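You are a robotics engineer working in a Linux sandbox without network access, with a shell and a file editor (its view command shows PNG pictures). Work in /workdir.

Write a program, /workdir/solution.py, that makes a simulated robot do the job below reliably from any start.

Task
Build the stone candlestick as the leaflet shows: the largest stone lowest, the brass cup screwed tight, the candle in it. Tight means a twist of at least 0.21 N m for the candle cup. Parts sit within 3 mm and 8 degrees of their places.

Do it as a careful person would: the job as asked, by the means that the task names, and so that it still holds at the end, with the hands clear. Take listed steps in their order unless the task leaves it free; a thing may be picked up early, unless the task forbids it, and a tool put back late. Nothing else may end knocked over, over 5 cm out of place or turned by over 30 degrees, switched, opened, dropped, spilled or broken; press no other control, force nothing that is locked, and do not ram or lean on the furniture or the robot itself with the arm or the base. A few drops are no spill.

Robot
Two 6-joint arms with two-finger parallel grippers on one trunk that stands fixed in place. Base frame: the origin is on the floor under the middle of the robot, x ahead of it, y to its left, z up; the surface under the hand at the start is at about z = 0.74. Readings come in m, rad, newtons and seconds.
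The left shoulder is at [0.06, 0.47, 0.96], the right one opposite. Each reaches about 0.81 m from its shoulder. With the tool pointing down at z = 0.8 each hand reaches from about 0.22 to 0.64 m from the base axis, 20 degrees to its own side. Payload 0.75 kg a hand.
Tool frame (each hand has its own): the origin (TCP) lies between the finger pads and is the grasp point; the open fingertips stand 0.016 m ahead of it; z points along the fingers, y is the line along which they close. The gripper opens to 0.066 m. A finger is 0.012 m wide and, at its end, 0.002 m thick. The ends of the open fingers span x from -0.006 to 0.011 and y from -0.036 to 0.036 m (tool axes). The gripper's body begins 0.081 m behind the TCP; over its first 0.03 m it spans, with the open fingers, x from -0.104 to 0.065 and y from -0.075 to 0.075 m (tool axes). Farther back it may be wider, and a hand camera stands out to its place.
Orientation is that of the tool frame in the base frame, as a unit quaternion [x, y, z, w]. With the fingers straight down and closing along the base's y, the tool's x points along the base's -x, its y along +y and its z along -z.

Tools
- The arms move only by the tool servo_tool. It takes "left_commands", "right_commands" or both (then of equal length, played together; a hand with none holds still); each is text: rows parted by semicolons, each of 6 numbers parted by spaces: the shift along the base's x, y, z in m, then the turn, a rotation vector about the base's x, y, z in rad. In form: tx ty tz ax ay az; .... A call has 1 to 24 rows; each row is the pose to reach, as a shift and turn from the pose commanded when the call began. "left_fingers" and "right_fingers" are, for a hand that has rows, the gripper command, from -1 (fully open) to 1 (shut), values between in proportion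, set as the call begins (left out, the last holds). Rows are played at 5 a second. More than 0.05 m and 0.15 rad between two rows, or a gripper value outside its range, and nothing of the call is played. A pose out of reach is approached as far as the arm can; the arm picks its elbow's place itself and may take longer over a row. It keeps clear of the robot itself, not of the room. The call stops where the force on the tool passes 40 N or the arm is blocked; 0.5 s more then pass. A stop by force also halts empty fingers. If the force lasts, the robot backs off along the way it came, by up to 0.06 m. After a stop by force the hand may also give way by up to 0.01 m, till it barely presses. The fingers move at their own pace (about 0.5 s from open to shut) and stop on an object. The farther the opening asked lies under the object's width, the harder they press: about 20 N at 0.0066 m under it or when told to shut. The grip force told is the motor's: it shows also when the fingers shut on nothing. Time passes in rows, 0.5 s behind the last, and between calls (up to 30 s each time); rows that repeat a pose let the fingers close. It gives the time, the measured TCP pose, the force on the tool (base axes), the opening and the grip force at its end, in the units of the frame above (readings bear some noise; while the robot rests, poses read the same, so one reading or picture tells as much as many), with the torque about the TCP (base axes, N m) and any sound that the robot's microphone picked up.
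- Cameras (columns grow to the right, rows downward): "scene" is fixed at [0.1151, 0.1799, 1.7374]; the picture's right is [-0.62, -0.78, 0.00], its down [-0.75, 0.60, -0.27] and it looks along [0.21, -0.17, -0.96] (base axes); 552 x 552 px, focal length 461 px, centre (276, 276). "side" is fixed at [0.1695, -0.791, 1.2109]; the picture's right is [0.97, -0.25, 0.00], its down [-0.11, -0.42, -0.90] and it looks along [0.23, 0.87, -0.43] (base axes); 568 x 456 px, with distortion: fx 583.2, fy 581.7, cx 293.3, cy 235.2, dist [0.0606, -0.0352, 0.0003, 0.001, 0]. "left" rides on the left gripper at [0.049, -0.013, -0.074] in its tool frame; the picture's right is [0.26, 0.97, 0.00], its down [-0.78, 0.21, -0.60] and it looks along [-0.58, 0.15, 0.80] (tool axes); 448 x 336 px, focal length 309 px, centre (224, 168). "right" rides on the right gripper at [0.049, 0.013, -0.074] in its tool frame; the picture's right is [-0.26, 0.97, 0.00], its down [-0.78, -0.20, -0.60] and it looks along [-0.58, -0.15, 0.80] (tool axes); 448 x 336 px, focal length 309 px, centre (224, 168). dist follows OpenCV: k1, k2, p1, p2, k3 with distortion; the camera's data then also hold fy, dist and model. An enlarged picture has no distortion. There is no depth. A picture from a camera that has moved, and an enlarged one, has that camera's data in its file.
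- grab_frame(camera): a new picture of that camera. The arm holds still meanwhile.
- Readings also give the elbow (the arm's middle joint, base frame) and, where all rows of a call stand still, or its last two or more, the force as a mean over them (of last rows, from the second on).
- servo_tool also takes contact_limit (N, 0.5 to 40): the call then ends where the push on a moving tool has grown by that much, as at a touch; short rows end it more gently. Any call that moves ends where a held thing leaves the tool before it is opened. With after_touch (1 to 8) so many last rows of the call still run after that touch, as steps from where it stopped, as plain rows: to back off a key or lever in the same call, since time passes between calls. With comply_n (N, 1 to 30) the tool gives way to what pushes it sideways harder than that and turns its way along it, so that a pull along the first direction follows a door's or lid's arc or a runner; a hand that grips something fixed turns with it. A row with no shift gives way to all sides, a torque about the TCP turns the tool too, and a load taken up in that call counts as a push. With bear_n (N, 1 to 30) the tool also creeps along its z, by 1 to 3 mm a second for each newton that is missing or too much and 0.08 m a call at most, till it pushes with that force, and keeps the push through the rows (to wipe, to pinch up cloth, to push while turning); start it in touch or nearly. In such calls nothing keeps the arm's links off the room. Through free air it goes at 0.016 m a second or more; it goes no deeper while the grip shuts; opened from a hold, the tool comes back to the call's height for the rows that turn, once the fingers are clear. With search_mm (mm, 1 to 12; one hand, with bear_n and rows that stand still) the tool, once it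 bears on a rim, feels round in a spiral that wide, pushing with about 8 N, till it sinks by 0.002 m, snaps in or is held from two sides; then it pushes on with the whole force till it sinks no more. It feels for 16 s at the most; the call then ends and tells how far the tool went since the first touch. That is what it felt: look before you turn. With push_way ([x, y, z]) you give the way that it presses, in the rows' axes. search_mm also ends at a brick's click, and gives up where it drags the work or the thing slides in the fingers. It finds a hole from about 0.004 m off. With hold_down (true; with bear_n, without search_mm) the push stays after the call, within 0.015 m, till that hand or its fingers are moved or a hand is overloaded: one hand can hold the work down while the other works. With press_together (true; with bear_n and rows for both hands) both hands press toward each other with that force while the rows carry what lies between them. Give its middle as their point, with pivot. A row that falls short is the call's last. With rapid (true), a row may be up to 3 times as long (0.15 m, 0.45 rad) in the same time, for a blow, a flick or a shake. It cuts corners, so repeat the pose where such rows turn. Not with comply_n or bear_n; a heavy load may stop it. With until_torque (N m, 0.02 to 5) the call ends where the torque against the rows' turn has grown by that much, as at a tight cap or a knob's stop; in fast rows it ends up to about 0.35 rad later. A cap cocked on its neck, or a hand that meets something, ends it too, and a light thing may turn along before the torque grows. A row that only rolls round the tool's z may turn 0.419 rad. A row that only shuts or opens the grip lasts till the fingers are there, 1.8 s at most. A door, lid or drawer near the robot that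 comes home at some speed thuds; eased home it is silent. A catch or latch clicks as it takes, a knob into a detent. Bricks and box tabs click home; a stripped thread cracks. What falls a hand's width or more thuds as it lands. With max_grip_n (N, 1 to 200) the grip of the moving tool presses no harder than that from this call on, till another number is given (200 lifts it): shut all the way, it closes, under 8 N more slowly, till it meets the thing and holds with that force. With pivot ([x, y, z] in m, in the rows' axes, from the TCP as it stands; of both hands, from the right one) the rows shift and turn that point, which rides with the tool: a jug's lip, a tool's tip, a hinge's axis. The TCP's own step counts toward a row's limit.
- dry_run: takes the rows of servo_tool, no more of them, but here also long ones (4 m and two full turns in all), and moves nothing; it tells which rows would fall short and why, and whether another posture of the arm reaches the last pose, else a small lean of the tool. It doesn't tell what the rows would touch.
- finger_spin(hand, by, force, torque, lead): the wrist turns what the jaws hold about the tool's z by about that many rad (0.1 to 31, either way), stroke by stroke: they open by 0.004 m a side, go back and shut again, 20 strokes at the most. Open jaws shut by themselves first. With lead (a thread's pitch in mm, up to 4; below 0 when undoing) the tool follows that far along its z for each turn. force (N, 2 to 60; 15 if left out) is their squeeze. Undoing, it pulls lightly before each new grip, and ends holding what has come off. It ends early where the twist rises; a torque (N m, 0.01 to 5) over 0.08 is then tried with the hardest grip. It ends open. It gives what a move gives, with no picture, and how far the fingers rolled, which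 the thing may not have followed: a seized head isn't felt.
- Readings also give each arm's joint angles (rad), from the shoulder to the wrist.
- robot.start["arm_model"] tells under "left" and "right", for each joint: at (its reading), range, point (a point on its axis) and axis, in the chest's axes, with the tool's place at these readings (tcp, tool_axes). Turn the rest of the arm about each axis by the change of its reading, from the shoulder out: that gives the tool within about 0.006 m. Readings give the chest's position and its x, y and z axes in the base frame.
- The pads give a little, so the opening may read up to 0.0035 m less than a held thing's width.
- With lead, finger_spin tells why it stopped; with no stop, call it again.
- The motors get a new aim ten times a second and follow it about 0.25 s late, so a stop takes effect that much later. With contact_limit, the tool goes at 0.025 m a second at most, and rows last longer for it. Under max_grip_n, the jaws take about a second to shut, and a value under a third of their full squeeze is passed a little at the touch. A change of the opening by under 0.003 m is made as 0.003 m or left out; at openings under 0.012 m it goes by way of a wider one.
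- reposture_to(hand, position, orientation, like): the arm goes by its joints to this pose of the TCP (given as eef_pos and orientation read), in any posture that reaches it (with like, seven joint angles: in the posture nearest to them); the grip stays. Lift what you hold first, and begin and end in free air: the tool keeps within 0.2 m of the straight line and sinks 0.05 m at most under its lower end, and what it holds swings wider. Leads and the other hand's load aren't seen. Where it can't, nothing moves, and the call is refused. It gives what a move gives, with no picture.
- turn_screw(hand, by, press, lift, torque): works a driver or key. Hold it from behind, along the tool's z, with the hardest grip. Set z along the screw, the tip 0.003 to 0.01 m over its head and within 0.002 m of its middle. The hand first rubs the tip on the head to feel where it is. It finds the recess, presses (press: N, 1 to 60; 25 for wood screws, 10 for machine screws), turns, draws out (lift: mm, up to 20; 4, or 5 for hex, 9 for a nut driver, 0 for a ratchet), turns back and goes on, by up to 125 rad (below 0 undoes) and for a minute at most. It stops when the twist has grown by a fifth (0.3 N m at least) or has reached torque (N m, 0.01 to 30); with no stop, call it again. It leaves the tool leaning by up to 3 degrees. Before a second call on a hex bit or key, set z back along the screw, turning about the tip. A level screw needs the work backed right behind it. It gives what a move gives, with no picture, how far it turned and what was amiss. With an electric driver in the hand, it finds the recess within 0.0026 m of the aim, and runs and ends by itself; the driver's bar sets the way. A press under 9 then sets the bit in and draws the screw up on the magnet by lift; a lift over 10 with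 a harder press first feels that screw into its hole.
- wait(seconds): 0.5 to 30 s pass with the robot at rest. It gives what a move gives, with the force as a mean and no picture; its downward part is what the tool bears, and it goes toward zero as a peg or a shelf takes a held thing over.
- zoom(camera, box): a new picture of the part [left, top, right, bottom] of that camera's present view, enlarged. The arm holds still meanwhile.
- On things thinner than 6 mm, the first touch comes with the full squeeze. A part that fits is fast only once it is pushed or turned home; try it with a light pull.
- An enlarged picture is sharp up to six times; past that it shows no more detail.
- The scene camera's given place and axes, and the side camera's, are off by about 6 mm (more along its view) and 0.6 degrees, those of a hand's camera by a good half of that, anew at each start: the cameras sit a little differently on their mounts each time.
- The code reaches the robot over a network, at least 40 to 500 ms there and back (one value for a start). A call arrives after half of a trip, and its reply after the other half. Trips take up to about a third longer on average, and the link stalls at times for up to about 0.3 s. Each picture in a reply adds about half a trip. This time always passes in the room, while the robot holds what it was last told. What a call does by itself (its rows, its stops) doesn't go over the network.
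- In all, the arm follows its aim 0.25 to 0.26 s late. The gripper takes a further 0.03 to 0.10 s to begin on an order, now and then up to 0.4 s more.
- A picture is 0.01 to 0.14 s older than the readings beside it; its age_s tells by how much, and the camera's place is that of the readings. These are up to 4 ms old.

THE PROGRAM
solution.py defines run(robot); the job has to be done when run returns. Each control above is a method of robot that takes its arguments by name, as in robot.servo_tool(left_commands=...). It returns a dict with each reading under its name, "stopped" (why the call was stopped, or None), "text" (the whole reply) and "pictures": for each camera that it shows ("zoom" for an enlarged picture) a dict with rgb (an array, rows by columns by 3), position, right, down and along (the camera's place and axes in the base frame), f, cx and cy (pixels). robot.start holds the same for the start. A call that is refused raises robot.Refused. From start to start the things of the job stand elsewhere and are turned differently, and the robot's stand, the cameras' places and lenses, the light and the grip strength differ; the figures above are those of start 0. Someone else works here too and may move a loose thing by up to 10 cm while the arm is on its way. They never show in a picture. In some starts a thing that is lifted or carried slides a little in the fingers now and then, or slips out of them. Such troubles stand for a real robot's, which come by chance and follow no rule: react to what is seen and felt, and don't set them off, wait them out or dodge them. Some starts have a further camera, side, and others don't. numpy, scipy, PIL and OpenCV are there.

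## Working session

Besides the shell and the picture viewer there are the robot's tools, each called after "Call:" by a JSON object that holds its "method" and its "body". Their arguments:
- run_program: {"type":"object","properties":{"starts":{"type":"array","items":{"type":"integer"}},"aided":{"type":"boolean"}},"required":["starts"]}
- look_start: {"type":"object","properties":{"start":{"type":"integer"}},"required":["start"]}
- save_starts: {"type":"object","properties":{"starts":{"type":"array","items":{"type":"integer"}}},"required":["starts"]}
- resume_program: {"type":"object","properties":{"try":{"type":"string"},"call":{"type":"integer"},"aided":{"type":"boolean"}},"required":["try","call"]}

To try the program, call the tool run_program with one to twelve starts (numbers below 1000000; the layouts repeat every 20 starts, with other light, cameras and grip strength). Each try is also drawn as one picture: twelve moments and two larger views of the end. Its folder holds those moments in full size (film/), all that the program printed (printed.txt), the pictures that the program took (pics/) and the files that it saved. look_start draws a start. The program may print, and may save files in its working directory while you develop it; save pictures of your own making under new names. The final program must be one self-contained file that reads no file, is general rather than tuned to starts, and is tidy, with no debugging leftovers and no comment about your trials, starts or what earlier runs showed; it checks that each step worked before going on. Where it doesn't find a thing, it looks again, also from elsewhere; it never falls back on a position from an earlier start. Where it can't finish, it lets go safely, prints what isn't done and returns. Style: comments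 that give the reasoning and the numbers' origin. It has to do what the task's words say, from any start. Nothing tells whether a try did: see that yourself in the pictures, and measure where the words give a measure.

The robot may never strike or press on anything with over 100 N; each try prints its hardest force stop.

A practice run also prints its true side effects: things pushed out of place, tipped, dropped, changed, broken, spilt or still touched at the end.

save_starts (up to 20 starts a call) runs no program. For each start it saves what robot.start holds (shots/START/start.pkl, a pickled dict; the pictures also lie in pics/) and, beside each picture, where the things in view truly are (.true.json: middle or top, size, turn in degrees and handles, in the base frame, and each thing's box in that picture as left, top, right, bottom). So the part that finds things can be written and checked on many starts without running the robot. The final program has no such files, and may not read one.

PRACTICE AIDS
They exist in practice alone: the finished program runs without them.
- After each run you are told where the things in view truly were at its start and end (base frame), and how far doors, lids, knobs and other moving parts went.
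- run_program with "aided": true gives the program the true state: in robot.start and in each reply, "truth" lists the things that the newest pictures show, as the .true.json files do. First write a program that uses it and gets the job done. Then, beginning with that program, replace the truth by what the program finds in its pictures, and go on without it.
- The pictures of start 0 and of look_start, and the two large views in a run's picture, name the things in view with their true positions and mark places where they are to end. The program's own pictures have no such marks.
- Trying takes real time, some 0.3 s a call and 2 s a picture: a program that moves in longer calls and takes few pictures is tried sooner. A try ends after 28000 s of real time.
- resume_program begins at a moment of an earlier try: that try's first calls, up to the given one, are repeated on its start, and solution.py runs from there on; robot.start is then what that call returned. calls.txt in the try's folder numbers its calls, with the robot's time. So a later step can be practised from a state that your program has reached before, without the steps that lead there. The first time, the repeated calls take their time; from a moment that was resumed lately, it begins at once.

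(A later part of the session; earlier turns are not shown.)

Call:
{"method": "run_program", "body": {"starts": [200,201,202,203,204,205,206,207,208,209,210,211], "aided": false}}

```text
start 200: the program ran to its end; ended at 1272 s after 706 calls; force stops 0; side effects: none; picture: runs/035_start200/film.png
truly, at the start (base frame, m): slate plinth middle [0.498, -0.064, 0.816], turned -120.0 degrees; drilled stone middle [0.33, -0.087, 0.752], turned -84.0 degrees; drilled stone middle [0.465, 0.346, 0.759], turned -20.0 degrees; drilled stone middle [0.533, 0.113, 0.756], turned 60.0 degrees; drilled stone middle [0.334, 0.308, 0.757], turned 22.0 degrees; drilled stone middle [0.465, 0.223, 0.757], turned 12.0 degrees; wooden collar middle [0.352, -0.284, 0.761], turned 94.0 degrees; drip dish middle [0.437, -0.284, 0.76], turned 94.0 degrees; candle middle [0.447, -0.368, 0.798], turned 94.0 degrees; candle cup middle [0.374, -0.338, 0.765], turned 157.0 degrees; stone board middle [0.415, 0.226, 0.744], turned -92.0 degrees; fittings board middle [0.4, -0.326, 0.752], turned -86.0 degrees
truly, at the end (base frame, m): slate plinth middle [0.372, -0.038, 0.816], turned -128.0 degrees; drilled stone middle [0.373, -0.04, 0.78], turned 2.0 degrees; drilled stone middle [0.372, -0.039, 0.803], turned -58.0 degrees; drilled stone middle [0.373, -0.039, 0.824], turned -58.0 degrees; drilled stone middle [0.371, -0.037, 0.844], turned 123.0 degrees; drilled stone middle [0.371, -0.039, 0.863], turned -58.0 degrees; wooden collar middle [0.372, -0.039, 0.877], turned 98.0 degrees; drip dish middle [0.371, -0.039, 0.886], turned 113.0 degrees; candle middle [0.372, -0.038, 0.948], turned 144.0 degrees; candle cup middle [0.372, -0.038, 0.901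], turned 155.0 degrees; fittings board middle [0.397, -0.327, 0.752], turned -87.0 degrees
The candlestick is built.

start 201: the program ran to its end; ended at 1481 s after 753 calls; force stops 0; side effects: none; picture: runs/035_start201/film.png
truly, at the start (base frame, m): slate plinth middle [0.55, 0.09, 0.816], turned -79.0 degrees; drilled stone middle [0.39, -0.004, 0.752], turned 131.0 degrees; drilled stone middle [0.5, 0.432, 0.759], turned 2.0 degrees; drilled stone middle [0.354, 0.101, 0.75], turned -111.0 degrees; drilled stone middle [0.43, 0.525, 0.749], turned 2.0 degrees; drilled stone middle [0.487, 0.351, 0.757], turned -136.0 degrees; wooden collar middle [0.412, -0.144, 0.761], turned 95.0 degrees; drip dish middle [0.497, -0.142, 0.76], turned 95.0 degrees; candle middle [0.51, -0.226, 0.798], turned 95.0 degrees; candle cup middle [0.421, -0.234, 0.765], turned 95.0 degrees; fittings board middle [0.461, -0.185, 0.752], turned -85.0 degrees; stone board middle [0.463, 0.34, 0.744], turned -81.0 degrees
truly, at the end (base frame, m): slate plinth middle [0.38, -0.035, 0.816], turned -52.0 degrees; drilled stone middle [0.379, -0.033, 0.78], turned 100.0 degrees; drilled stone middle [0.379, -0.034, 0.803], turned -58.0 degrees; drilled stone middle [0.38, -0.036, 0.824], turned -58.0 degrees; drilled stone middle [0.38, -0.036, 0.844], turned -55.0 degrees; drilled stone middle [0.381, -0.036, 0.863], turned 122.0 degrees; wooden collar middle [0.38, -0.035, 0.877], turned 103.0 degrees; drip dish middle [0.38, -0.035, 0.886], turned 114.0 degrees; candle middle [0.38, -0.035, 0.948], turned 126.0 degrees; candle cup middle [0.38, -0.035, 0.901], turned 95.0 degrees
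At the collar: the collar is not where it was.
At the collar: the collar is not where it was.
The candlestick is built.

start 202: the program ran to its end; ended at 1412 s after 761 calls; force stops 0; side effects: none; picture: runs/035_start202/film.png
truly, at the start (base frame, m): slate plinth middle [0.497, 0.041, 0.816], turned -98.0 degrees; drilled stone middle [0.523, 0.215, 0.76], turned 178.0 degrees; drilled stone middle [0.416, 0.4, 0.759], turned 6.0 degrees; drilled stone middle [0.299, 0.01, 0.75], turned -170.0 degrees; drilled stone middle [0.286, 0.347, 0.757], turned -69.0 degrees; drilled stone middle [0.36, 0.27, 0.757], turned 143.0 degrees; wooden collar middle [0.374, -0.169, 0.761], turned 86.0 degrees; drip dish middle [0.458, -0.18, 0.76], turned 86.0 degrees; candle middle [0.457, -0.265, 0.798], turned 86.0 degrees; candle cup middle [0.368, -0.259, 0.765], turned 86.0 degrees; fittings board middle [0.416, -0.217, 0.752], turned -94.0 degrees; stone board middle [0.386, 0.305, 0.744], turned -77.0 degrees
truly, at the end (base frame, m): slate plinth middle [0.367, 0.057, 0.816], turned -88.0 degrees; drilled stone middle [0.368, 0.059, 0.78], turned 76.0 degrees; drilled stone middle [0.367, 0.056, 0.803], turned 126.0 degrees; drilled stone middle [0.368, 0.055, 0.824], turned -120.0 degrees; drilled stone middle [0.367, 0.057, 0.844], turned -52.0 degrees; drilled stone middle [0.369, 0.058, 0.863], turned 125.0 degrees; wooden collar middle [0.368, 0.057, 0.877], turned 149.0 degrees; drip dish middle [0.368, 0.058, 0.886], turned -176.0 degrees; candle middle [0.367, 0.058, 0.948], turned 72.0 degrees; candle cup middle [0.367, 0.057, 0.901], turned 138.0 degrees; stone board middle [0.386, 0.305, 0.744], turned -77.0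 degrees
At the grey stone: the plinth was moved while the arm was gauged.
The candlestick is built.

start 203: the program ran to its end; ended at 562 s after 350 calls; force stops 0; side effects: none; picture: runs/035_start203/film.png
truly, at the start (base frame, m): slate plinth middle [0.476, -0.011, 0.816], turned 1.0 degrees; drilled stone middle [0.477, 0.128, 0.76], turned 108.0 degrees; drilled stone middle [0.363, 0.384, 0.757], turned 95.0 degrees; drilled stone middle [0.534, 0.228, 0.758], turned 14.0 degrees; drilled stone middle [0.333, 0.039, 0.749], turned 50.0 degrees; drilled stone middle [0.455, 0.259, 0.757], turned -16.0 degrees; wooden collar middle [0.38, -0.222, 0.761], turned 88.0 degrees; drip dish middle [0.465, -0.231, 0.76], turned 88.0 degrees; candle middle [0.466, -0.316, 0.798], turned 88.0 degrees; candle cup middle [0.37, -0.273, 0.765], turned -114.0 degrees; fittings board middle [0.423, -0.269, 0.752], turned -92.0 degrees; stone board middle [0.443, 0.249, 0.744], turned -88.0 degrees
truly, at the end (base frame, m): slate plinth middle [0.476, -0.011, 0.816], turned 1.0 degrees; drilled stone middle [0.477, 0.128, 0.76], turned 108.0 degrees; drilled stone middle [0.363, 0.384, 0.757], turned 95.0 degrees; drilled stone middle [0.534, 0.228, 0.758], turned 14.0 degrees; drilled stone middle [0.575, -0.359, 0.749], turned 9.0 degrees; drilled stone middle [0.455, 0.259, 0.757], turned -16.0 degrees; wooden collar middle [0.38, -0.222, 0.761], turned 88.0 degrees; drip dish middle [0.465, -0.231, 0.76], turned 88.0 degrees; candle middle [0.466, -0.316, 0.798], turned 88.0 degrees; candle cup middle [0.37, -0.273, 0.765], turned -114.0 degrees
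At the grey stone: the left camera's pictures of the plinth do not agree.
At the grey stone: the left camera's pictures of the plinth do not agree.
At the grey stone: the left camera's pictures of the plinth do not agree.
At the grey stone: the left camera's pictures of the plinth do not agree.
At the grey stone: the left camera's pictures of the plinth do not agree.
At the grey stone: the left camera's pictures of the plinth do not agree.
At the grey stone: the left camera's pictures of the plinth do not agree.
At the grey stone: the left camera's pictures of the plinth do not agree.
At the grey stone: the left camera's pictures of the plinth do not agree.
At the grey stone: the left camera's pictures of the plinth do not agree.
Not done: grey stone, white stone, red stone, tan stone, black stone, collar, drip dish, cup, candle.

start 204: the program ran to its end; ended at 1254 s after 624 calls; force stops 0; side effects: none; picture: runs/035_start204/film.png
truly, at the start (base frame, m): slate plinth middle [0.465, -0.063, 0.816], turned -89.0 degrees; drilled stone middle [0.455, 0.1, 0.76], turned 43.0 degrees; drilled stone middle [0.42, 0.309, 0.759], turned 12.0 degrees; drilled stone middle [0.339, -0.177, 0.75], turned 163.0 degrees; drilled stone middle [0.32, 0.122, 0.757], turned -95.0 degrees; drilled stone middle [0.394, 0.178, 0.757], turned -10.0 degrees; wooden collar middle [0.364, -0.278, 0.761], turned 94.0 degrees; drip dish middle [0.449, -0.278, 0.76], turned 94.0 degrees; candle middle [0.459, -0.362, 0.798], turned 94.0 degrees; candle cup middle [0.369, -0.368, 0.765], turned 94.0 degrees; fittings board middle [0.411, -0.32, 0.752], turned -86.0 degrees; stone board middle [0.399, 0.212, 0.744], turned -71.0 degrees; leaflet middle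 [0.742, -0.097, 0.873], turned -86.0 degrees
truly, at the end (base frame, m): slate plinth middle [0.383, -0.041, 0.816], turned -79.0 degrees; drilled stone middle [0.384, -0.042, 0.78], turned -34.0 degrees; drilled stone middle [0.383, -0.039, 0.803], turned -57.0 degrees; drilled stone middle [0.383, -0.042, 0.824], turned -128.0 degrees; drilled stone middle [0.384, -0.042, 0.844], turned -57.0 degrees; drilled stone middle [0.383, -0.041, 0.863], turned -56.0 degrees; wooden collar middle [0.384, -0.041, 0.877], turned 141.0 degrees; drip dish middle [0.384, -0.04, 0.886], turned 112.0 degrees; candle middle [0.384, -0.041, 0.948], turned 126.0 degrees; candle cup middle [0.383, -0.041, 0.901], turned 81.0 degrees; fittings board middle [0.407, -0.323, 0.752], turned -87.0 degrees
The candlestick is built.

start 205: the program ran to its end; ended at 1240 s after 684 calls; force stops 0; side effects: none; picture: runs/035_start205/film.png
truly, at the start (base frame, m): slate plinth middle [0.456, -0.006, 0.816], turned -53.0 degrees; drilled stone middle [0.489, 0.214, 0.752], turned -103.0 degrees; drilled stone middle [0.317, 0.441, 0.759], turned 57.0 degrees; drilled stone middle [0.337, 0.22, 0.758], turned 161.0 degrees; drilled stone middle [0.284, 0.001, 0.749], turned 102.0 degrees; drilled stone middle [0.384, 0.289, 0.757], turned -121.0 degrees; wooden collar middle [0.323, -0.167, 0.761], turned 84.0 degrees; drip dish middle [0.407, -0.181, 0.76], turned 84.0 degrees; candle middle [0.404, -0.266, 0.798], turned 84.0 degrees; candle cup middle [0.36, -0.237, 0.765], turned -25.0 degrees; fittings board middle [0.363, -0.217, 0.752], turned -96.0 degrees; stone board middle [0.345, 0.325, 0.744], turned -99.0 degrees; leaflet middle [0.719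, 0.085, 0.873], turned -84.0 degrees
truly, at the end (base frame, m): slate plinth middle [0.333, -0.018, 0.816], turned -50.0 degrees; drilled stone middle [0.33, -0.019, 0.78], turned -112.0 degrees; drilled stone middle [0.332, -0.019, 0.803], turned 119.0 degrees; drilled stone middle [0.331, -0.018, 0.824], turned 120.0 degrees; drilled stone middle [0.333, -0.019, 0.844], turned 118.0 degrees; drilled stone middle [0.334, -0.019, 0.863], turned 119.0 degrees; wooden collar middle [0.333, -0.018, 0.877], turned 91.0 degrees; drip dish middle [0.333, -0.019, 0.886], turned 99.0 degrees; candle middle [0.333, -0.018, 0.948], turned 104.0 degrees; candle cup middle [0.333, -0.018, 0.901], turned 4.0 degrees; stone board middle [0.345, 0.325, 0.744], turned -99.0 degrees
The candlestick is built.

start 206: the program ran to its end; ended at 1419 s after 703 calls; force stops 0; side effects: none; picture: runs/035_start206/film.png
truly, at the start (base frame, m): slate plinth middle [0.526, -0.086, 0.816], turned -152.0 degrees; drilled stone middle [0.536, 0.078, 0.752], turned -144.0 degrees; drilled stone middle [0.424, 0.312, 0.759], turned -1.0 degrees; drilled stone middle [0.362, -0.07, 0.75], turned 42.0 degrees; drilled stone middle [0.278, 0.212, 0.757], turned 103.0 degrees; drilled stone middle [0.432, 0.226, 0.757], turned 20.0 degrees; wooden collar middle [0.374, -0.286, 0.761], turned 88.0 degrees; drip dish middle [0.459, -0.294, 0.76], turned 88.0 degrees; candle middle [0.461, -0.379, 0.798], turned 88.0 degrees; candle cup middle [0.359, -0.353, 0.765], turned -121.0 degrees; fittings board middle [0.417, -0.333, 0.752], turned -92.0 degrees; stone board middle [0.382, 0.221, 0.744], turned -84.0 degrees
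truly, at the end (base frame, m): slate plinth middle [0.382, -0.044, 0.816], turned -165.0 degrees; drilled stone middle [0.382, -0.043, 0.78], turned 102.0 degrees; drilled stone middle [0.381, -0.044, 0.803], turned -58.0 degrees; drilled stone middle [0.381, -0.043, 0.824], turned 53.0 degrees; drilled stone middle [0.382, -0.045, 0.844], turned -56.0 degrees; drilled stone middle [0.38, -0.045, 0.863], turned -58.0 degrees; wooden collar middle [0.382, -0.044, 0.877], turned 106.0 degrees; drip dish middle [0.381, -0.045, 0.886], turned 105.0 degrees; candle middle [0.381, -0.044, 0.948], turned 139.0 degrees; candle cup middle [0.382, -0.044, 0.901], turned -122.0 degrees; fittings board middle [0.415, -0.333, 0.752], turned -93.0 degrees
The candlestick is built.

start 207: the program ran to its end; ended at 1296 s after 700 calls; force stops 0; side effects: none; picture: runs/035_start207/film.png
truly, at the start (base frame, m): slate plinth middle [0.571, 0.064, 0.816], turned -156.0 degrees; drilled stone middle [0.51, 0.229, 0.758], turned -179.0 degrees; drilled stone middle [0.493, 0.51, 0.755], turned -9.0 degrees; drilled stone middle [0.346, 0.117, 0.75], turned -127.0 degrees; drilled stone middle [0.397, 0.349, 0.757], turned 82.0 degrees; drilled stone middle [0.467, 0.393, 0.757], turned -5.0 degrees; wooden collar middle [0.411, -0.121, 0.761], turned 87.0 degrees; drip dish middle [0.496, -0.13, 0.76], turned 87.0 degrees; candle middle [0.497, -0.215, 0.798], turned 87.0 degrees; candle cup middle [0.435, -0.174, 0.765], turned -93.0 degrees; stone board middle [0.46, 0.365, 0.744], turned -90.0 degrees; fittings board middle [0.454, -0.168, 0.752], turned -93.0 degrees
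truly, at the end (base frame, m): slate plinth middle [0.386, 0.048, 0.816], turned -109.0 degrees; drilled stone middle [0.383, 0.049, 0.78], turned -180.0 degrees; drilled stone middle [0.386, 0.048, 0.803], turned -52.0 degrees; drilled stone middle [0.387, 0.047, 0.824], turned -52.0 degrees; drilled stone middle [0.384, 0.049, 0.844], turned 129.0 degrees; drilled stone middle [0.384, 0.048, 0.863], turned -52.0 degrees; wooden collar middle [0.386, 0.048, 0.877], turned 82.0 degrees; drip dish middle [0.386, 0.048, 0.886], turned 173.0 degrees; candle middle [0.386, 0.048, 0.948], turned 149.0 degrees; candle cup middle [0.386, 0.048, 0.901], turned -69.0 degrees; stone board middle [0.46, 0.365, 0.744], turned -90.0 degrees
The candlestick is built.

start 208: the program ran to its end; ended at 1208 s after 677 calls; force stops 0; side effects: none; picture: runs/035_start208/film.png
truly, at the start (base frame, m): slate plinth middle [0.464, -0.079, 0.816], turned 35.0 degrees; drilled stone middle [0.316, 0.087, 0.758], turned -168.0 degrees; drilled stone middle [0.398, 0.351, 0.759], turned 179.0 degrees; drilled stone middle [0.509, 0.13, 0.758], turned 144.0 degrees; drilled stone middle [0.305, 0.353, 0.757], turned -78.0 degrees; drilled stone middle [0.407, 0.194, 0.757], turned 6.0 degrees; wooden collar middle [0.365, -0.277, 0.761], turned 91.0 degrees; drip dish middle [0.45, -0.281, 0.76], turned 91.0 degrees; candle middle [0.457, -0.366, 0.798], turned 91.0 degrees; candle cup middle [0.355, -0.355, 0.765], turned -131.0 degrees; stone board middle [0.392, 0.23, 0.744], turned -86.0 degrees; fittings board middle [0.411, -0.321, 0.752], turned -89.0 degrees; leaflet middle [0.718, -0.043, 0.873], turned -90.0 degrees
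truly, at the end (base frame, m): slate plinth middle [0.388, -0.042, 0.816], turned 63.0 degrees; drilled stone middle [0.387, -0.039, 0.78], turned 144.0 degrees; drilled stone middle [0.387, -0.042, 0.803], turned -58.0 degrees; drilled stone middle [0.386, -0.041, 0.824], turned 122.0 degrees; drilled stone middle [0.387, -0.042, 0.844], turned 123.0 degrees; drilled stone middle [0.387, -0.042, 0.863], turned -59.0 degrees; wooden collar middle [0.388, -0.041, 0.877], turned 139.0 degrees; drip dish middle [0.388, -0.041, 0.886], turned 98.0 degrees; candle middle [0.388, -0.041, 0.948], turned 123.0 degrees; candle cup middle [0.388, -0.042, 0.901], turned -138.0 degrees; fittings board middle [0.408, -0.322, 0.752], turned -90.0 degrees
At the grey stone: the grey stone is not where it was.
The candlestick is built.

start 209: the program ran to its end; ended at 1407 s after 714 calls; force stops 0; side effects: none; picture: runs/035_start209/film.png
truly, at the start (base frame, m): slate plinth middle [0.498, 0.006, 0.816], turned 33.0 degrees; drilled stone middle [0.321, 0.068, 0.752], turned 133.0 degrees; drilled stone middle [0.468, 0.409, 0.759], turned -16.0 degrees; drilled stone middle [0.297, -0.049, 0.75], turned -116.0 degrees; drilled stone middle [0.432, 0.176, 0.752], turned -70.0 degrees; drilled stone middle [0.419, 0.332, 0.757], turned -120.0 degrees; wooden collar middle [0.373, -0.165, 0.761], turned 92.0 degrees; drip dish middle [0.459, -0.167, 0.76], turned 92.0 degrees; candle middle [0.467, -0.251, 0.798], turned 92.0 degrees; candle cup middle [0.377, -0.255, 0.765], turned 92.0 degrees; stone board middle [0.404, 0.333, 0.744], turned -99.0 degrees; fittings board middle [0.42, -0.208, 0.752], turned -88.0 degrees
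truly, at the end (base frame, m): slate plinth middle [0.355, -0.029, 0.816], turned 35.0 degrees; drilled stone middle [0.355, -0.028, 0.78], turned 97.0 degrees; drilled stone middle [0.355, -0.029, 0.803], turned -59.0 degrees; drilled stone middle [0.355, -0.032, 0.824], turned -124.0 degrees; drilled stone middle [0.357, -0.031, 0.844], turned -57.0 degrees; drilled stone middle [0.356, -0.03, 0.863], turned 120.0 degrees; wooden collar middle [0.356, -0.029, 0.877], turned 95.0 degrees; drip dish middle [0.356, -0.03, 0.886], turned 103.0 degrees; candle middle [0.356, -0.029, 0.948], turned 128.0 degrees; candle cup middle [0.355, -0.029, 0.901], turned 76.0 degrees; stone board middle [0.402, 0.332, 0.744], turned -99.0 degrees
The candlestick is built.

start 210: the program ran to its end; ended at 1720 s after 845 calls; force stops 0; side effects: none; picture: runs/035_start210/film.png
truly, at the start (base frame, m): slate plinth middle [0.447, -0.103, 0.816], turned -128.0 degrees; drilled stone middle [0.428, 0.071, 0.757], turned 122.0 degrees; drilled stone middle [0.413, 0.33, 0.759], turned 98.0 degrees; drilled stone middle [0.293, -0.123, 0.75], turned 168.0 degrees; drilled stone middle [0.294, -0.048, 0.749], turned -24.0 degrees; drilled stone middle [0.33, 0.179, 0.757], turned 77.0 degrees; wooden collar middle [0.325, -0.278, 0.761], turned 86.0 degrees; drip dish middle [0.41, -0.288, 0.76], turned 86.0 degrees; candle middle [0.409, -0.374, 0.798], turned 86.0 degrees; candle cup middle [0.319, -0.368, 0.765], turned 86.0 degrees; fittings board middle [0.367, -0.326, 0.752], turned -94.0 degrees; stone board middle [0.335, 0.224, 0.744], turned -103.0 degrees; leaflet middle [0.716, -0.066, 0.873], turned -107.0 degrees; yellow t-shirt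 middle [0.651, -0.584, 0.775], its own corners (two of the hem, then the upper outer ends) [[0.656, -0.504, 0.742], [0.675, -0.581, 0.742], [0.552, -0.601, 0.741], [0.723, -0.524, 0.743]], the middle of its top edge [0.599, -0.677, 0.742], 18% lying open
truly, at the end (base frame, m): slate plinth middle [0.394, -0.031, 0.816], turned -130.0 degrees; drilled stone middle [0.393, -0.029, 0.78], turned 146.0 degrees; drilled stone middle [0.394, -0.031, 0.803], turned 122.0 degrees; drilled stone middle [0.395, -0.032, 0.824], turned -127.0 degrees; drilled stone middle [0.394, -0.031, 0.844], turned -55.0 degrees; drilled stone middle [0.395, -0.03, 0.863], turned 124.0 degrees; wooden collar middle [0.394, -0.031, 0.877], turned -174.0 degrees; drip dish middle [0.394, -0.031, 0.886], turned 96.0 degrees; candle middle [0.395, -0.031, 0.948], turned 113.0 degrees; candle cup middle [0.394, -0.031, 0.901], turned 170.0 degrees; fittings board middle [0.365, -0.327, 0.752], turned -95.0 degrees
The candlestick is built.

start 211: the program ran to its end; ended at 1502 s after 701 calls; force stops 0; side effects: none; picture: runs/035_start211/film.png
truly, at the start (base frame, m): slate plinth middle [0.372, -0.114, 0.816], turned -12.0 degrees; drilled stone middle [0.498, 0.045, 0.753], turned -169.0 degrees; drilled stone middle [0.369, 0.359, 0.751], turned -96.0 degrees; drilled stone middle [0.351, 0.058, 0.758], turned -15.0 degrees; drilled stone middle [0.493, 0.231, 0.749], turned 112.0 degrees; drilled stone middle [0.395, 0.157, 0.757], turned -94.0 degrees; wooden collar middle [0.317, -0.281, 0.761], turned 91.0 degrees; drip dish middle [0.402, -0.285, 0.76], turned 91.0 degrees; candle middle [0.408, -0.37, 0.798], turned 91.0 degrees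; candle cup middle [0.363, -0.344, 0.765], turned -99.0 degrees; stone board middle [0.355, 0.173, 0.744], turned -78.0 degrees; fittings board middle [0.362, -0.325, 0.752], turned -89.0 degrees
truly, at the end (base frame, m): slate plinth middle [0.349, -0.069, 0.816], turned -16.0 degrees; drilled stone middle [0.35, -0.067, 0.78], turned 95.0 degrees; drilled stone middle [0.35, -0.069, 0.803], turned 116.0 degrees; drilled stone middle [0.351, -0.07, 0.824], turned -61.0 degrees; drilled stone middle [0.349, -0.069, 0.844], turned 121.0 degrees; drilled stone middle [0.348, -0.07, 0.863], turned -63.0 degrees; wooden collar middle [0.35, -0.069, 0.877], turned 143.0 degrees; drip dish middle [0.35, -0.069, 0.886], turned 99.0 degrees; candle middle [0.349, -0.069, 0.948], turned 131.0 degrees; candle cup middle [0.349, -0.069, 0.901], turned -70.0 degrees; fittings board middle [0.361, -0.326, 0.752], turned -90.0 degrees
At the white stone: the white stone slipped out of the fingers.
At the white stone: the white stone slipped out of the fingers.
The candlestick is built.
```

```bash
cd /workdir && cp solution.py /tmp/solution_035.py && cp -r src /tmp/src_035 && cat dev/pics.py && ls runs/035_start203/pics/*.png | wc -l && ls runs/035_start203/pics/*.png | head -60 | xargs -n1 basename | tr '\n' ' '
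```

```text
import sys,glob,json,cv2,numpy as np
d,a,b=sys.argv[1],int(sys.argv[2]),int(sys.argv[3]); cols=int(sys.argv[4]) if len(sys.argv)>4 else 4
ims=[]
for f in sorted(glob.glob(d+'/pics/*.png')):
    n=int(f.split('/')[-1].split('_')[0])
    if a<=n<=b:
        im=cv2.imread(f); im=cv2.resize(im,(400,int(400*im.shape[0]/im.shape[1]))); c=np.zeros((400,400,3),np.uint8); c[:im.shape[0]]=im[:400]
        try: j=json.load(open(f[:-4]+'.json')); t=str(np.round(j['position'],2))
        except Exception: t=''
        cv2.putText(c,f.split('/')[-1][:-4]+t,(4,14),0,.5,(0,0,255),1); ims.append(c)
while len(ims)%cols: ims.append(np.zeros_like(ims[0]))
cv2.imwrite('/tmp/a.png',np.vstack([np.hstack(ims[i:i+cols]) for i in range(0,len(ims),cols)]))
139
000_left.png 000_right.png 000_scene.png 000_side.png 009_zoom.png 010_zoom.png 011_zoom.png 016_right.png 020_right.png 023_right.png 027_right.png 031_right.png 034_right.png 039_zoom.png 040_zoom.png 041_zoom.png 046_zoom.png 050_zoom.png 058_right.png 063_right.png 068_right.png 079_right.png 096_left.png 100_left.png 103_left.png 107_left.png 110_left.png 113_left.png 118_zoom.png 119_zoom.png 120_zoom.png 121_zoom.png 122_zoom.png 123_zoom.png 128_left.png 131_left.png 135_left.png 138_left.png 141_left.png 145_left.png 149_zoom.png 150_zoom.png 151_zoom.png 152_zoom.png 153_zoom.png 154_zoom.png 159_left.png 162_left.png 166_left.png 169_left.png 172_left.png 176_left.png 180_zoom.png 181_zoom.png 182_zoom.png 183_zoom.png 184_zoom.png 185_zoom.png 190_left.png 193_left.png 
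```

View /workdir/runs/035_start203/film.png

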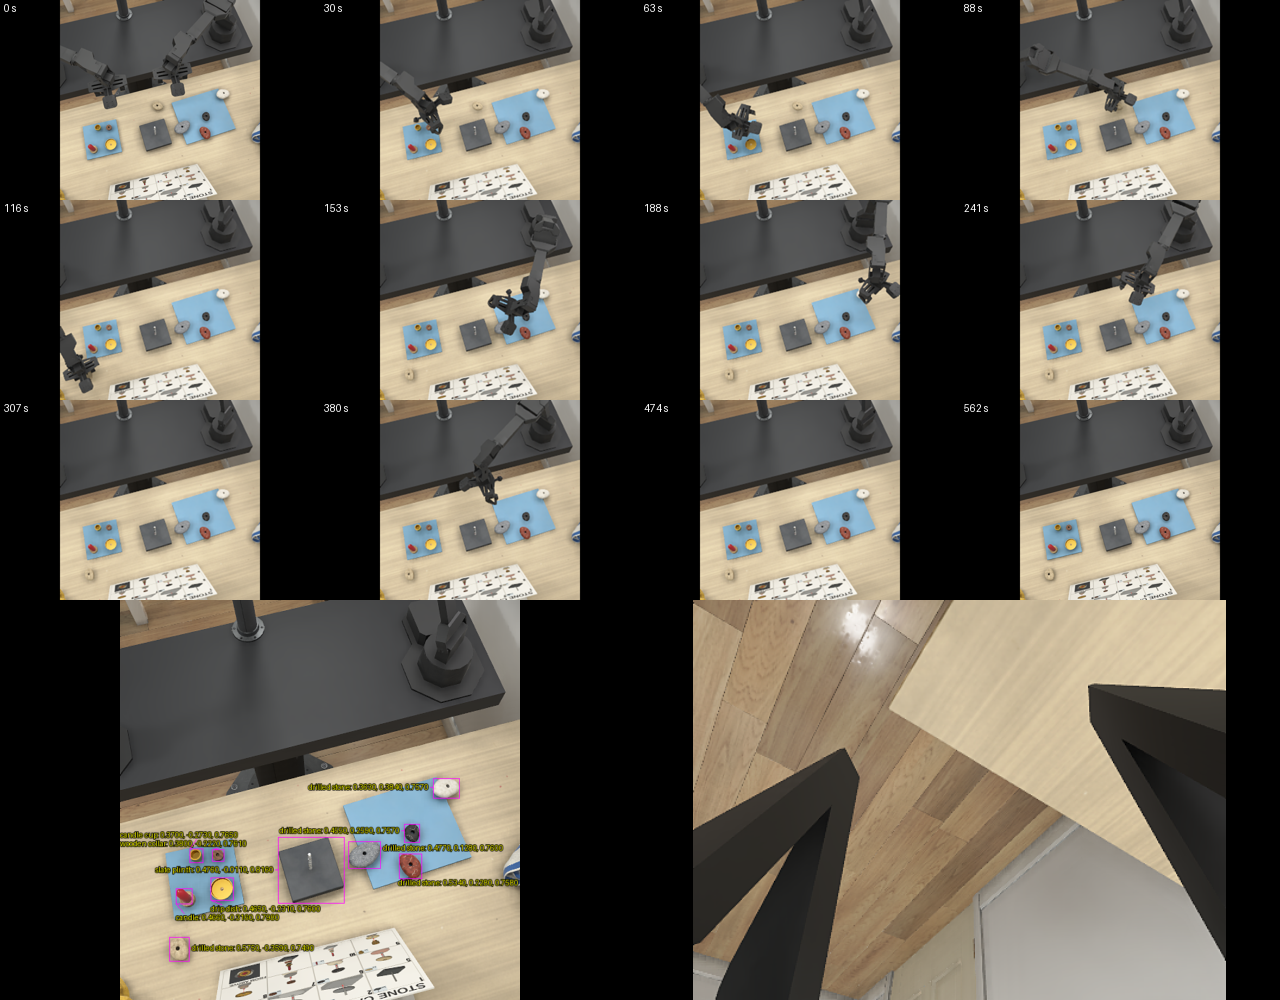

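```bash
cd /workdir && python3 - <<'E'
import glob,cv2,numpy as np
fs=sorted(glob.glob('runs/035_start203/pics/*_left.png'))[1:13]
ims=[cv2.imread(f) for f in fs]
cv2.imwrite('/tmp/a.png',np.vstack([np.hstack(ims[i:i+3]) for i in range(0,12,3)]))
E
sed -n 94,116p runs/035_start203/calls.txt | cut -c1-200; cat runs/035_start203/pics/096_left.json; cat dev/hook.py
```

```text
94 175.5 s servo_tool
95 176.4 s servo_tool
96 176.6 s zoom
97 176.8 s zoom
98 177.1 s zoom
99 177.9 s zoom
100 178.1 s zoom
101 178.4 s zoom
102 187.5 s servo_tool
103 191.4 s servo_tool
104 192.3 s servo_tool
105 192.4 s grab_frame
106 195.1 s servo_tool
107 195.9 s servo_tool
108 196.1 s grab_frame
109 198.7 s servo_tool
110 199.6 s servo_tool
111 199.7 s grab_frame
112 202.2 s servo_tool
113 203.1 s servo_tool
114 203.2 s grab_frame
115 206.5 s servo_tool
116 207.5 s servo_tool
{"position": [0.286, -0.0404, 1.0459], "right": [-0.5655, 0.7357, -0.3728], "down": [0.5286, 0.6702, 0.521], "along": [0.6332, 0.0975, -0.7679], "f": 308.9, "cx": 224.0, "cy": 168.0, "age_s": 0.043}# ---- dev hooks
import pickle, time, traceback, zlib, base64
np.set_printoptions(precision=2, suppress=True, linewidth=200)
DEV = []; SPY = []
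class Spy:
    def __init__(s, robot): s.r = robot; s.start = robot.start; s.Refused = robot.Refused; s.truth = {}; s.n = 0; s.t = 0; s.note(robot.start); SPY.append(s); s.log = open('trace.txt', 'w')
    def note(s, r):
        s.t = r.get('time_s', s.t)
        for t in r.get('truth') or []:
            n = t['name']
            k = {86:'grey stone',75:'white stone',66:'red stone',56:'tan stone',46:'black stone'}.get(round(max(t['size'])*1000), n) if n == 'drilled stone' else {'slate plinth':'plinth','wooden collar':'collar','candle cup':'cup'}.get(n, n)
            s.truth[k] = t
    def __getattr__(s, k):
        def f(**a):
            r = getattr(s.r, k)(**a); s.note(r); s.n += 1
            if 'time_s' in r and 'left_eef_pos' in r or 'right_eef_pos' in r: s.last = r
            if r.get('stopped'): trace('  [stopped: %s]' % r['stopped'][:150])
            return r
        return f
def trace(*a):
    s = SPY[0]; line = ' '.join(' '.join(str(x).split()) if not isinstance(x, str) else x for x in a).replace('[ ', '[')
    s.log.write('%d %s\n' % (s.n, line)); s.log.flush()
def keep(tag, view, **k):
    ok, png = cv2.imencode('.png', view.rgb); n = k.get('part', 'plinth'); s = SPY[0]
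    DEV.append(dict(tag=tag, n=s.n, png=png, pic=dict(f=view.focal, cx=view.centre[0], cy=view.centre[1]), pose=view.pose, open=np.packbits(view.open > 0), tool=getattr(view, 'tool', None), truth=s.truth.get(n), tplinth=s.truth.get('plinth'), plinth=JOB[0].plinth.pose if JOB else None, **k))
    t = s.truth.get(n)
    if t and tag in ('side', 'placed'): trace('      truth', mm(np.array(t['centre']) - [*s.truth['plinth']['centre'][:2], 0]), 'tilt', t.get('tilt'))
def mm(v): return (np.asarray(v) * 1000).round(1)
def st(a, b): d = step_between(a, b); return '%s mm %s deg' % (' '.join(str(mm(d[:3])).split()), ' '.join(str(np.degrees(d[3:]).round(1)).split()))
JOB = []
RESUME = None
def checkpoint(job):
    s = SPY[0]; sc = job.scene; st0 = {k: v for k, v in s.start.items() if k != 'pictures'}
    st0['pictures'] = {c: {k: (np.zeros_like(v) if k == 'rgb' else v) for k, v in p.items()} for c, p in s.start['pictures'].items()}
    d = dict(n=s.n, start=st0, maps=(sc.boards, sc.ground, sc.clutter), built=job.plinth.shape.built, parts=[(p.pose, p.built) for p in [job.plinth] + job.parts], more=[(p.handled, p.skin, getattr(p.shape, 'waves', None)) for p in job.parts], tight=job.tight,
             arms=[(a.errors.values, a.reading, a.gap, job.gauged.get(a), a.held and a.held.name, a.grip) for a in job.arms])
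    open('ck%d.z' % s.n, 'wb').write(zlib.compress(pickle.dumps(d)))
def restore(robot):
    d = pickle.loads(zlib.decompress(base64.b64decode(RESUME))); robot.start = d['start']; robot.n = d['n']; job = Job(robot); sc = job.scene
    sc.boards, sc.ground, sc.clutter = d['maps']; job.plinth.shape.built = d['built']
    for p, (q, b) in zip([job.plinth] + job.parts, d['parts']): p.pose, p.built = q, b
    job.tight = d.get('tight', False)
    for p, (h, sk, w) in zip(job.parts, d.get('more', [])):
        p.handled, p.skin = h, sk
        if w is not None: p.shape.waves = w
    for a, (v, r, g, at, held, grip) in zip(job.arms, d['arms']):
        a.errors = Errors(a.chain, a.errors.told_mount, v); a.reading, a.gap, a.grip = r, g, grip; a.held = next((p for p in job.parts if p.name == held), None)
        if at is not None: job.gauged[a] = at
    return job
def run(robot):
    robot = Spy(robot); t0 = time.time()
    try:
        job = restore(robot) if RESUME else Job(robot); JOB.append(job); main(job); print('done', robot.n, round(time.time() - t0))
    except Exception: e = traceback.format_exc(); trace(e); print(e.splitlines()[-1])
    pickle.dump(DEV, open('dev.pkl', 'wb'))
def main(job): job.build(); job.withdraw(); print([p.name for p in job.parts if not p.built])
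def step_hook(job, arm, twists): pass
```

View /tmp/a.png

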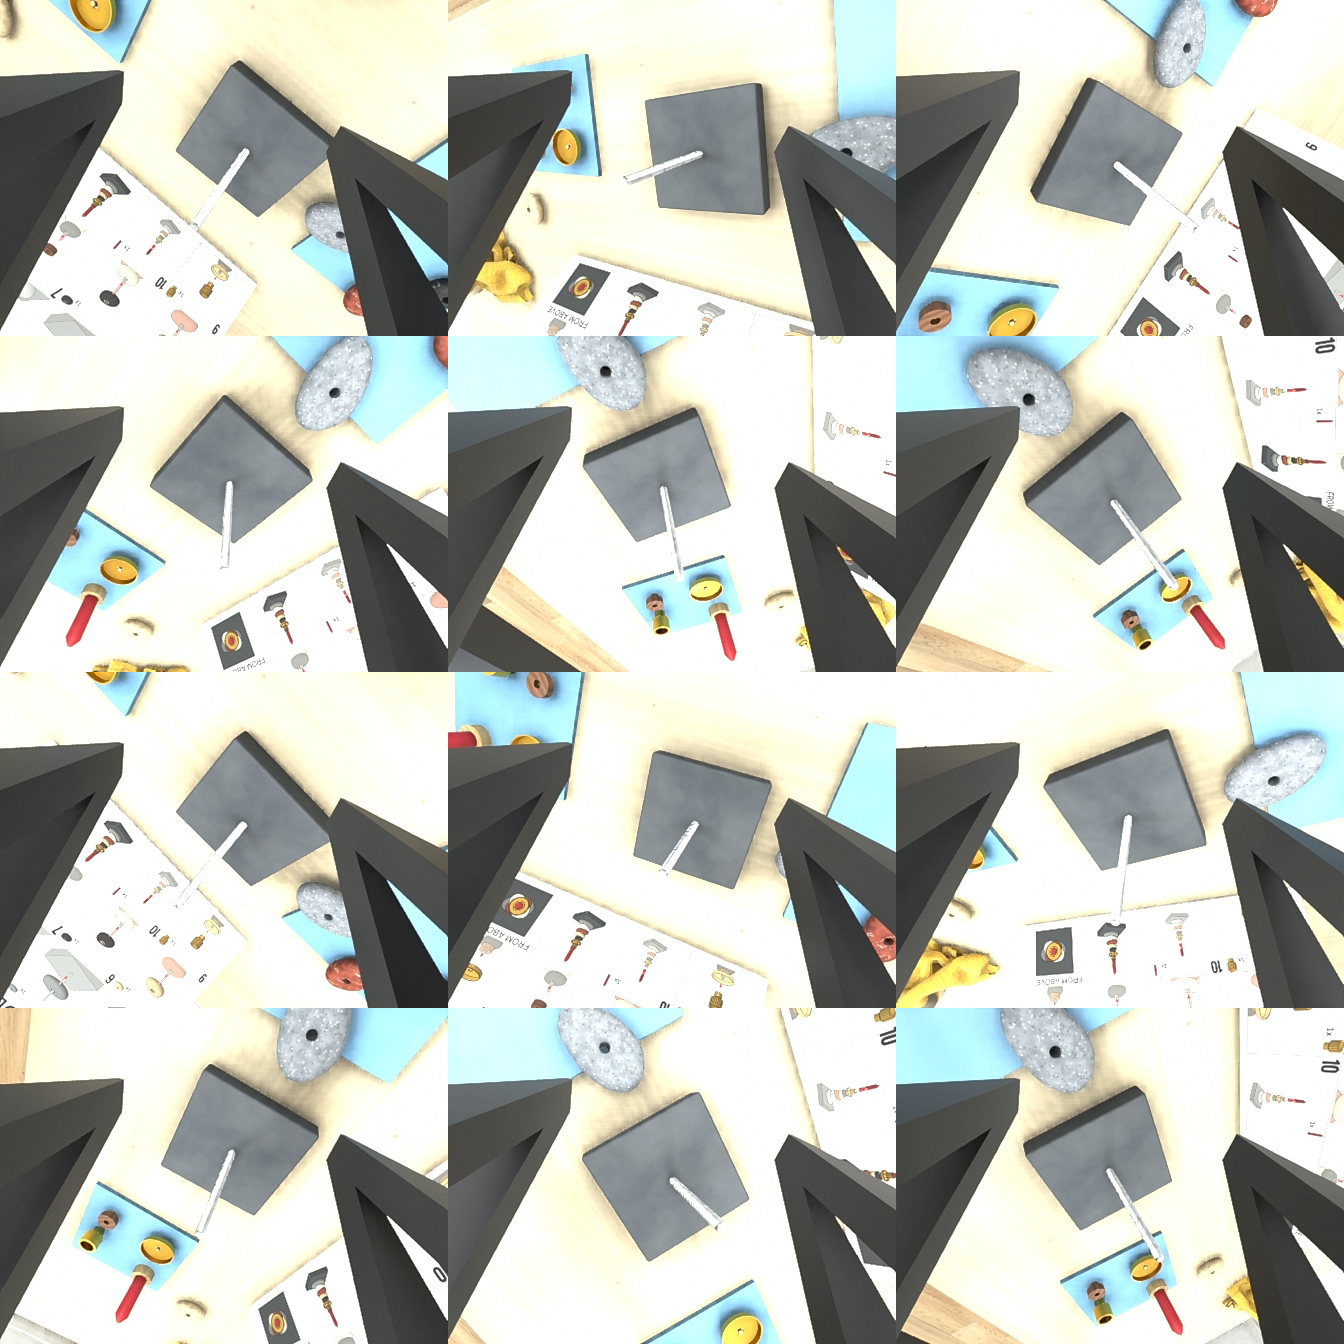

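Call:
{"method": "save_starts", "body": {"starts": [1000,1001,1002,1003,1004,1005,1006,1007,1008,1009,1010,1011,1012,1013,1014,1015,1016,1017,1018,203]}}

```text
shots/1000: start.pkl, pics/000_scene.true.json, pics/000_right.true.json, pics/000_left.true.json, pics/000_side.true.json
shots/1001: start.pkl, pics/000_scene.true.json, pics/000_right.true.json, pics/000_left.true.json, pics/000_side.true.json
shots/1002: start.pkl, pics/000_scene.true.json, pics/000_right.true.json, pics/000_left.true.json, pics/000_side.true.json
shots/1003: start.pkl, pics/000_scene.true.json, pics/000_right.true.json, pics/000_left.true.json, pics/000_side.true.json
shots/1004: start.pkl, pics/000_scene.true.json, pics/000_right.true.json, pics/000_left.true.json, pics/000_side.true.json
shots/1005: start.pkl, pics/000_scene.true.json, pics/000_right.true.json, pics/000_left.true.json, pics/000_side.true.json
shots/1006: start.pkl, pics/000_scene.true.json, pics/000_right.true.json, pics/000_left.true.json, pics/000_side.true.json
shots/1007: start.pkl, pics/000_scene.true.json, pics/000_right.true.json, pics/000_left.true.json, pics/000_side.true.json
shots/1008: start.pkl, pics/000_scene.true.json, pics/000_right.true.json, pics/000_left.true.json, pics/000_side.true.json
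shots/1009: start.pkl, pics/000_scene.true.json, pics/000_right.true.json, pics/000_left.true.json, pics/000_side.true.json
shots/1010: start.pkl, pics/000_scene.true.json, pics/000_right.true.json, pics/000_left.true.json, pics/000_side.true.json
shots/1011: start.pkl, pics/000_scene.true.json, pics/000_right.true.json, pics/000_left.true.json, pics/000_side.true.json
shots/1012: start.pkl, pics/000_scene.true.json, pics/000_right.true.json, pics/000_left.true.json, pics/000_side.true.json
shots/1013: start.pkl, pics/000_scene.true.json, pics/000_right.true.json, pics/000_left.true.json, pics/000_side.true.json
shots/1014: start.pkl, pics/000_scene.true.json, pics/000_right.true.json, pics/000_left.true.json, pics/000_side.true.json
shots/1015: start.pkl, pics/000_scene.true.json, pics/000_right.true.json, pics/000_left.true.json, pics/000_side.true.json
shots/1016: start.pkl, pics/000_scene.true.json, pics/000_right.true.json, pics/000_left.true.json, pics/000_side.true.json
shots/1017: start.pkl, pics/000_scene.true.json, pics/000_right.true.json, pics/000_left.true.json, pics/000_side.true.json
shots/1018: start.pkl, pics/000_scene.true.json, pics/000_right.true.json, pics/000_left.true.json, pics/000_side.true.json
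shots/203: start.pkl, pics/000_scene.true.json, pics/000_right.true.json, pics/000_left.true.json, pics/000_side.true.json
```

```bash
cd /workdir && python3 - <<'E'
import glob,cv2,numpy as np,json,re,os
# brightness of the hand and scene cameras in all runs so far
seen={}
for d in sorted(glob.glob('runs/*_start*')):
    n=int(d.split('start')[-1])
    if n in seen: continue
    try:
        r=[]
        for c in ('scene','left','right'):
            im=cv2.imread(f'{d}/pics/000_{c}.png')[...,::-1].astype(float)
            r.append((np.percentile(im[...,1],80), (im[...,0]>=253).mean(), (im.min(-1)>=250).mean()))
        seen[n]=r
    except Exception as e: pass
print(len(seen))
for i,c in enumerate(('scene','left','right')):
    o=sorted(seen,key=lambda n:seen[n][i][0])
    print(c,'dark',[(n,int(seen[n][i][0])) for n in o[:6]])
    o=sorted(seen,key=lambda n:-seen[n][i][1])
    print(c,'bright',[(n,int(seen[n][i][0]),round(seen[n][i][1],2),round(seen[n][i][2],2)) for n in o[:10]])
E
```

```text
97
scene dark [(16, 154), (201, 162), (10, 166), (208, 166), (5, 167), (27, 167)]
scene bright [(206, 250, np.float64(0.32), np.float64(0.09)), (56, 217, np.float64(0.22), np.float64(0.0)), (0, 230, np.float64(0.18), np.float64(0.07)), (25, 222, np.float64(0.12), np.float64(0.04)), (104, 219, np.float64(0.11), np.float64(0.01)), (58, 220, np.float64(0.08), np.float64(0.06)), (29, 213, np.float64(0.07), np.float64(0.06)), (2, 184, np.float64(0.06), np.float64(0.0)), (129, 191, np.float64(0.06), np.float64(0.0)), (111, 211, np.float64(0.06), np.float64(0.0))]
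left dark [(201, 71), (114, 127), (20, 151), (5, 153), (112, 155), (200, 155)]
left bright [(203, 255, np.float64(0.41), np.float64(0.12)), (117, 213, np.float64(0.09), np.float64(0.03)), (206, 208, np.float64(0.06), np.float64(0.0)), (3, 204, np.float64(0.06), np.float64(0.0)), (118, 213, np.float64(0.05), np.float64(0.04)), (41, 199, np.float64(0.04), np.float64(0.0)), (123, 206, np.float64(0.04), np.float64(0.03)), (9, 192, np.float64(0.04), np.float64(0.01)), (8, 195, np.float64(0.02), np.float64(0.0)), (57, 188, np.float64(0.01), np.float64(0.0))]
right dark [(29, 149), (21, 151), (121, 157), (100, 158), (119, 161), (36, 162)]
right bright [(33, 191, np.float64(0.07), np.float64(0.0)), (6, 210, np.float64(0.07), np.float64(0.0)), (32, 197, np.float64(0.05), np.float64(0.0)), (14, 202, np.float64(0.05), np.float64(0.0)), (123, 190, np.float64(0.04), np.float64(0.0)), (111, 204, np.float64(0.02), np.float64(0.0)), (151, 203, np.float64(0.02), np.float64(0.01)), (2, 200, np.float64(0.01), np.float64(0.0)), (57, 194, np.float64(0.01), np.float64(0.0)), (120, 193, np.float64(0.0), np.float64(0.0))]
```

```bash
cd /workdir && python3 - <<'E'
import glob,cv2,numpy as np
rows=[]
for n in (203,201,206):
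    d=f'runs/035_start{n}/pics/'
    later=sorted(glob.glob(d+'*_left.png'))
    fs=[d+'000_scene.png',d+'000_left.png',d+'000_right.png',later[3]]
    rows.append(np.hstack([cv2.resize(cv2.imread(f),(400,320)) for f in fs]))
cv2.imwrite('/tmp/a.png',np.vstack(rows))
for d in sorted(glob.glob('shots/1???')):
    r=[]
    for c in ('scene','left','right'):
        im=cv2.imread(f'{d}/pics/000_{c}.png')[...,::-1].astype(float)
        r.append((int(np.percentile(im[...,1],80)), float(round((im[...,0]>=253).mean(),2))))
    print(d,r)
E
```

```text
shots/1000 [(185, 0.0), (196, 0.03), (187, 0.0)]
shots/1001 [(193, 0.0), (156, 0.0), (170, 0.0)]
shots/1002 [(179, 0.0), (175, 0.0), (173, 0.0)]
shots/1003 [(220, 0.1), (187, 0.0), (184, 0.0)]
shots/1004 [(196, 0.01), (167, 0.0), (191, 0.0)]
shots/1005 [(202, 0.01), (212, 0.07), (176, 0.0)]
shots/1006 [(194, 0.0), (158, 0.0), (178, 0.0)]
shots/1007 [(174, 0.0), (185, 0.0), (168, 0.0)]
shots/1008 [(204, 0.02), (188, 0.0), (200, 0.0)]
shots/1009 [(175, 0.0), (177, 0.0), (163, 0.0)]
shots/1010 [(169, 0.0), (181, 0.0), (162, 0.0)]
shots/1011 [(186, 0.0), (199, 0.0), (170, 0.0)]
shots/1012 [(190, 0.0), (156, 0.0), (203, 0.01)]
shots/1013 [(180, 0.0), (160, 0.0), (182, 0.0)]
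shots/1014 [(185, 0.0), (213, 0.07), (189, 0.0)]
shots/1015 [(210, 0.04), (186, 0.0), (175, 0.0)]
shots/1016 [(174, 0.0), (173, 0.0), (201, 0.0)]
shots/1017 [(147, 0.0), (190, 0.02), (194, 0.0)]
shots/1018 [(203, 0.0), (205, 0.05), (181, 0.0)]
```

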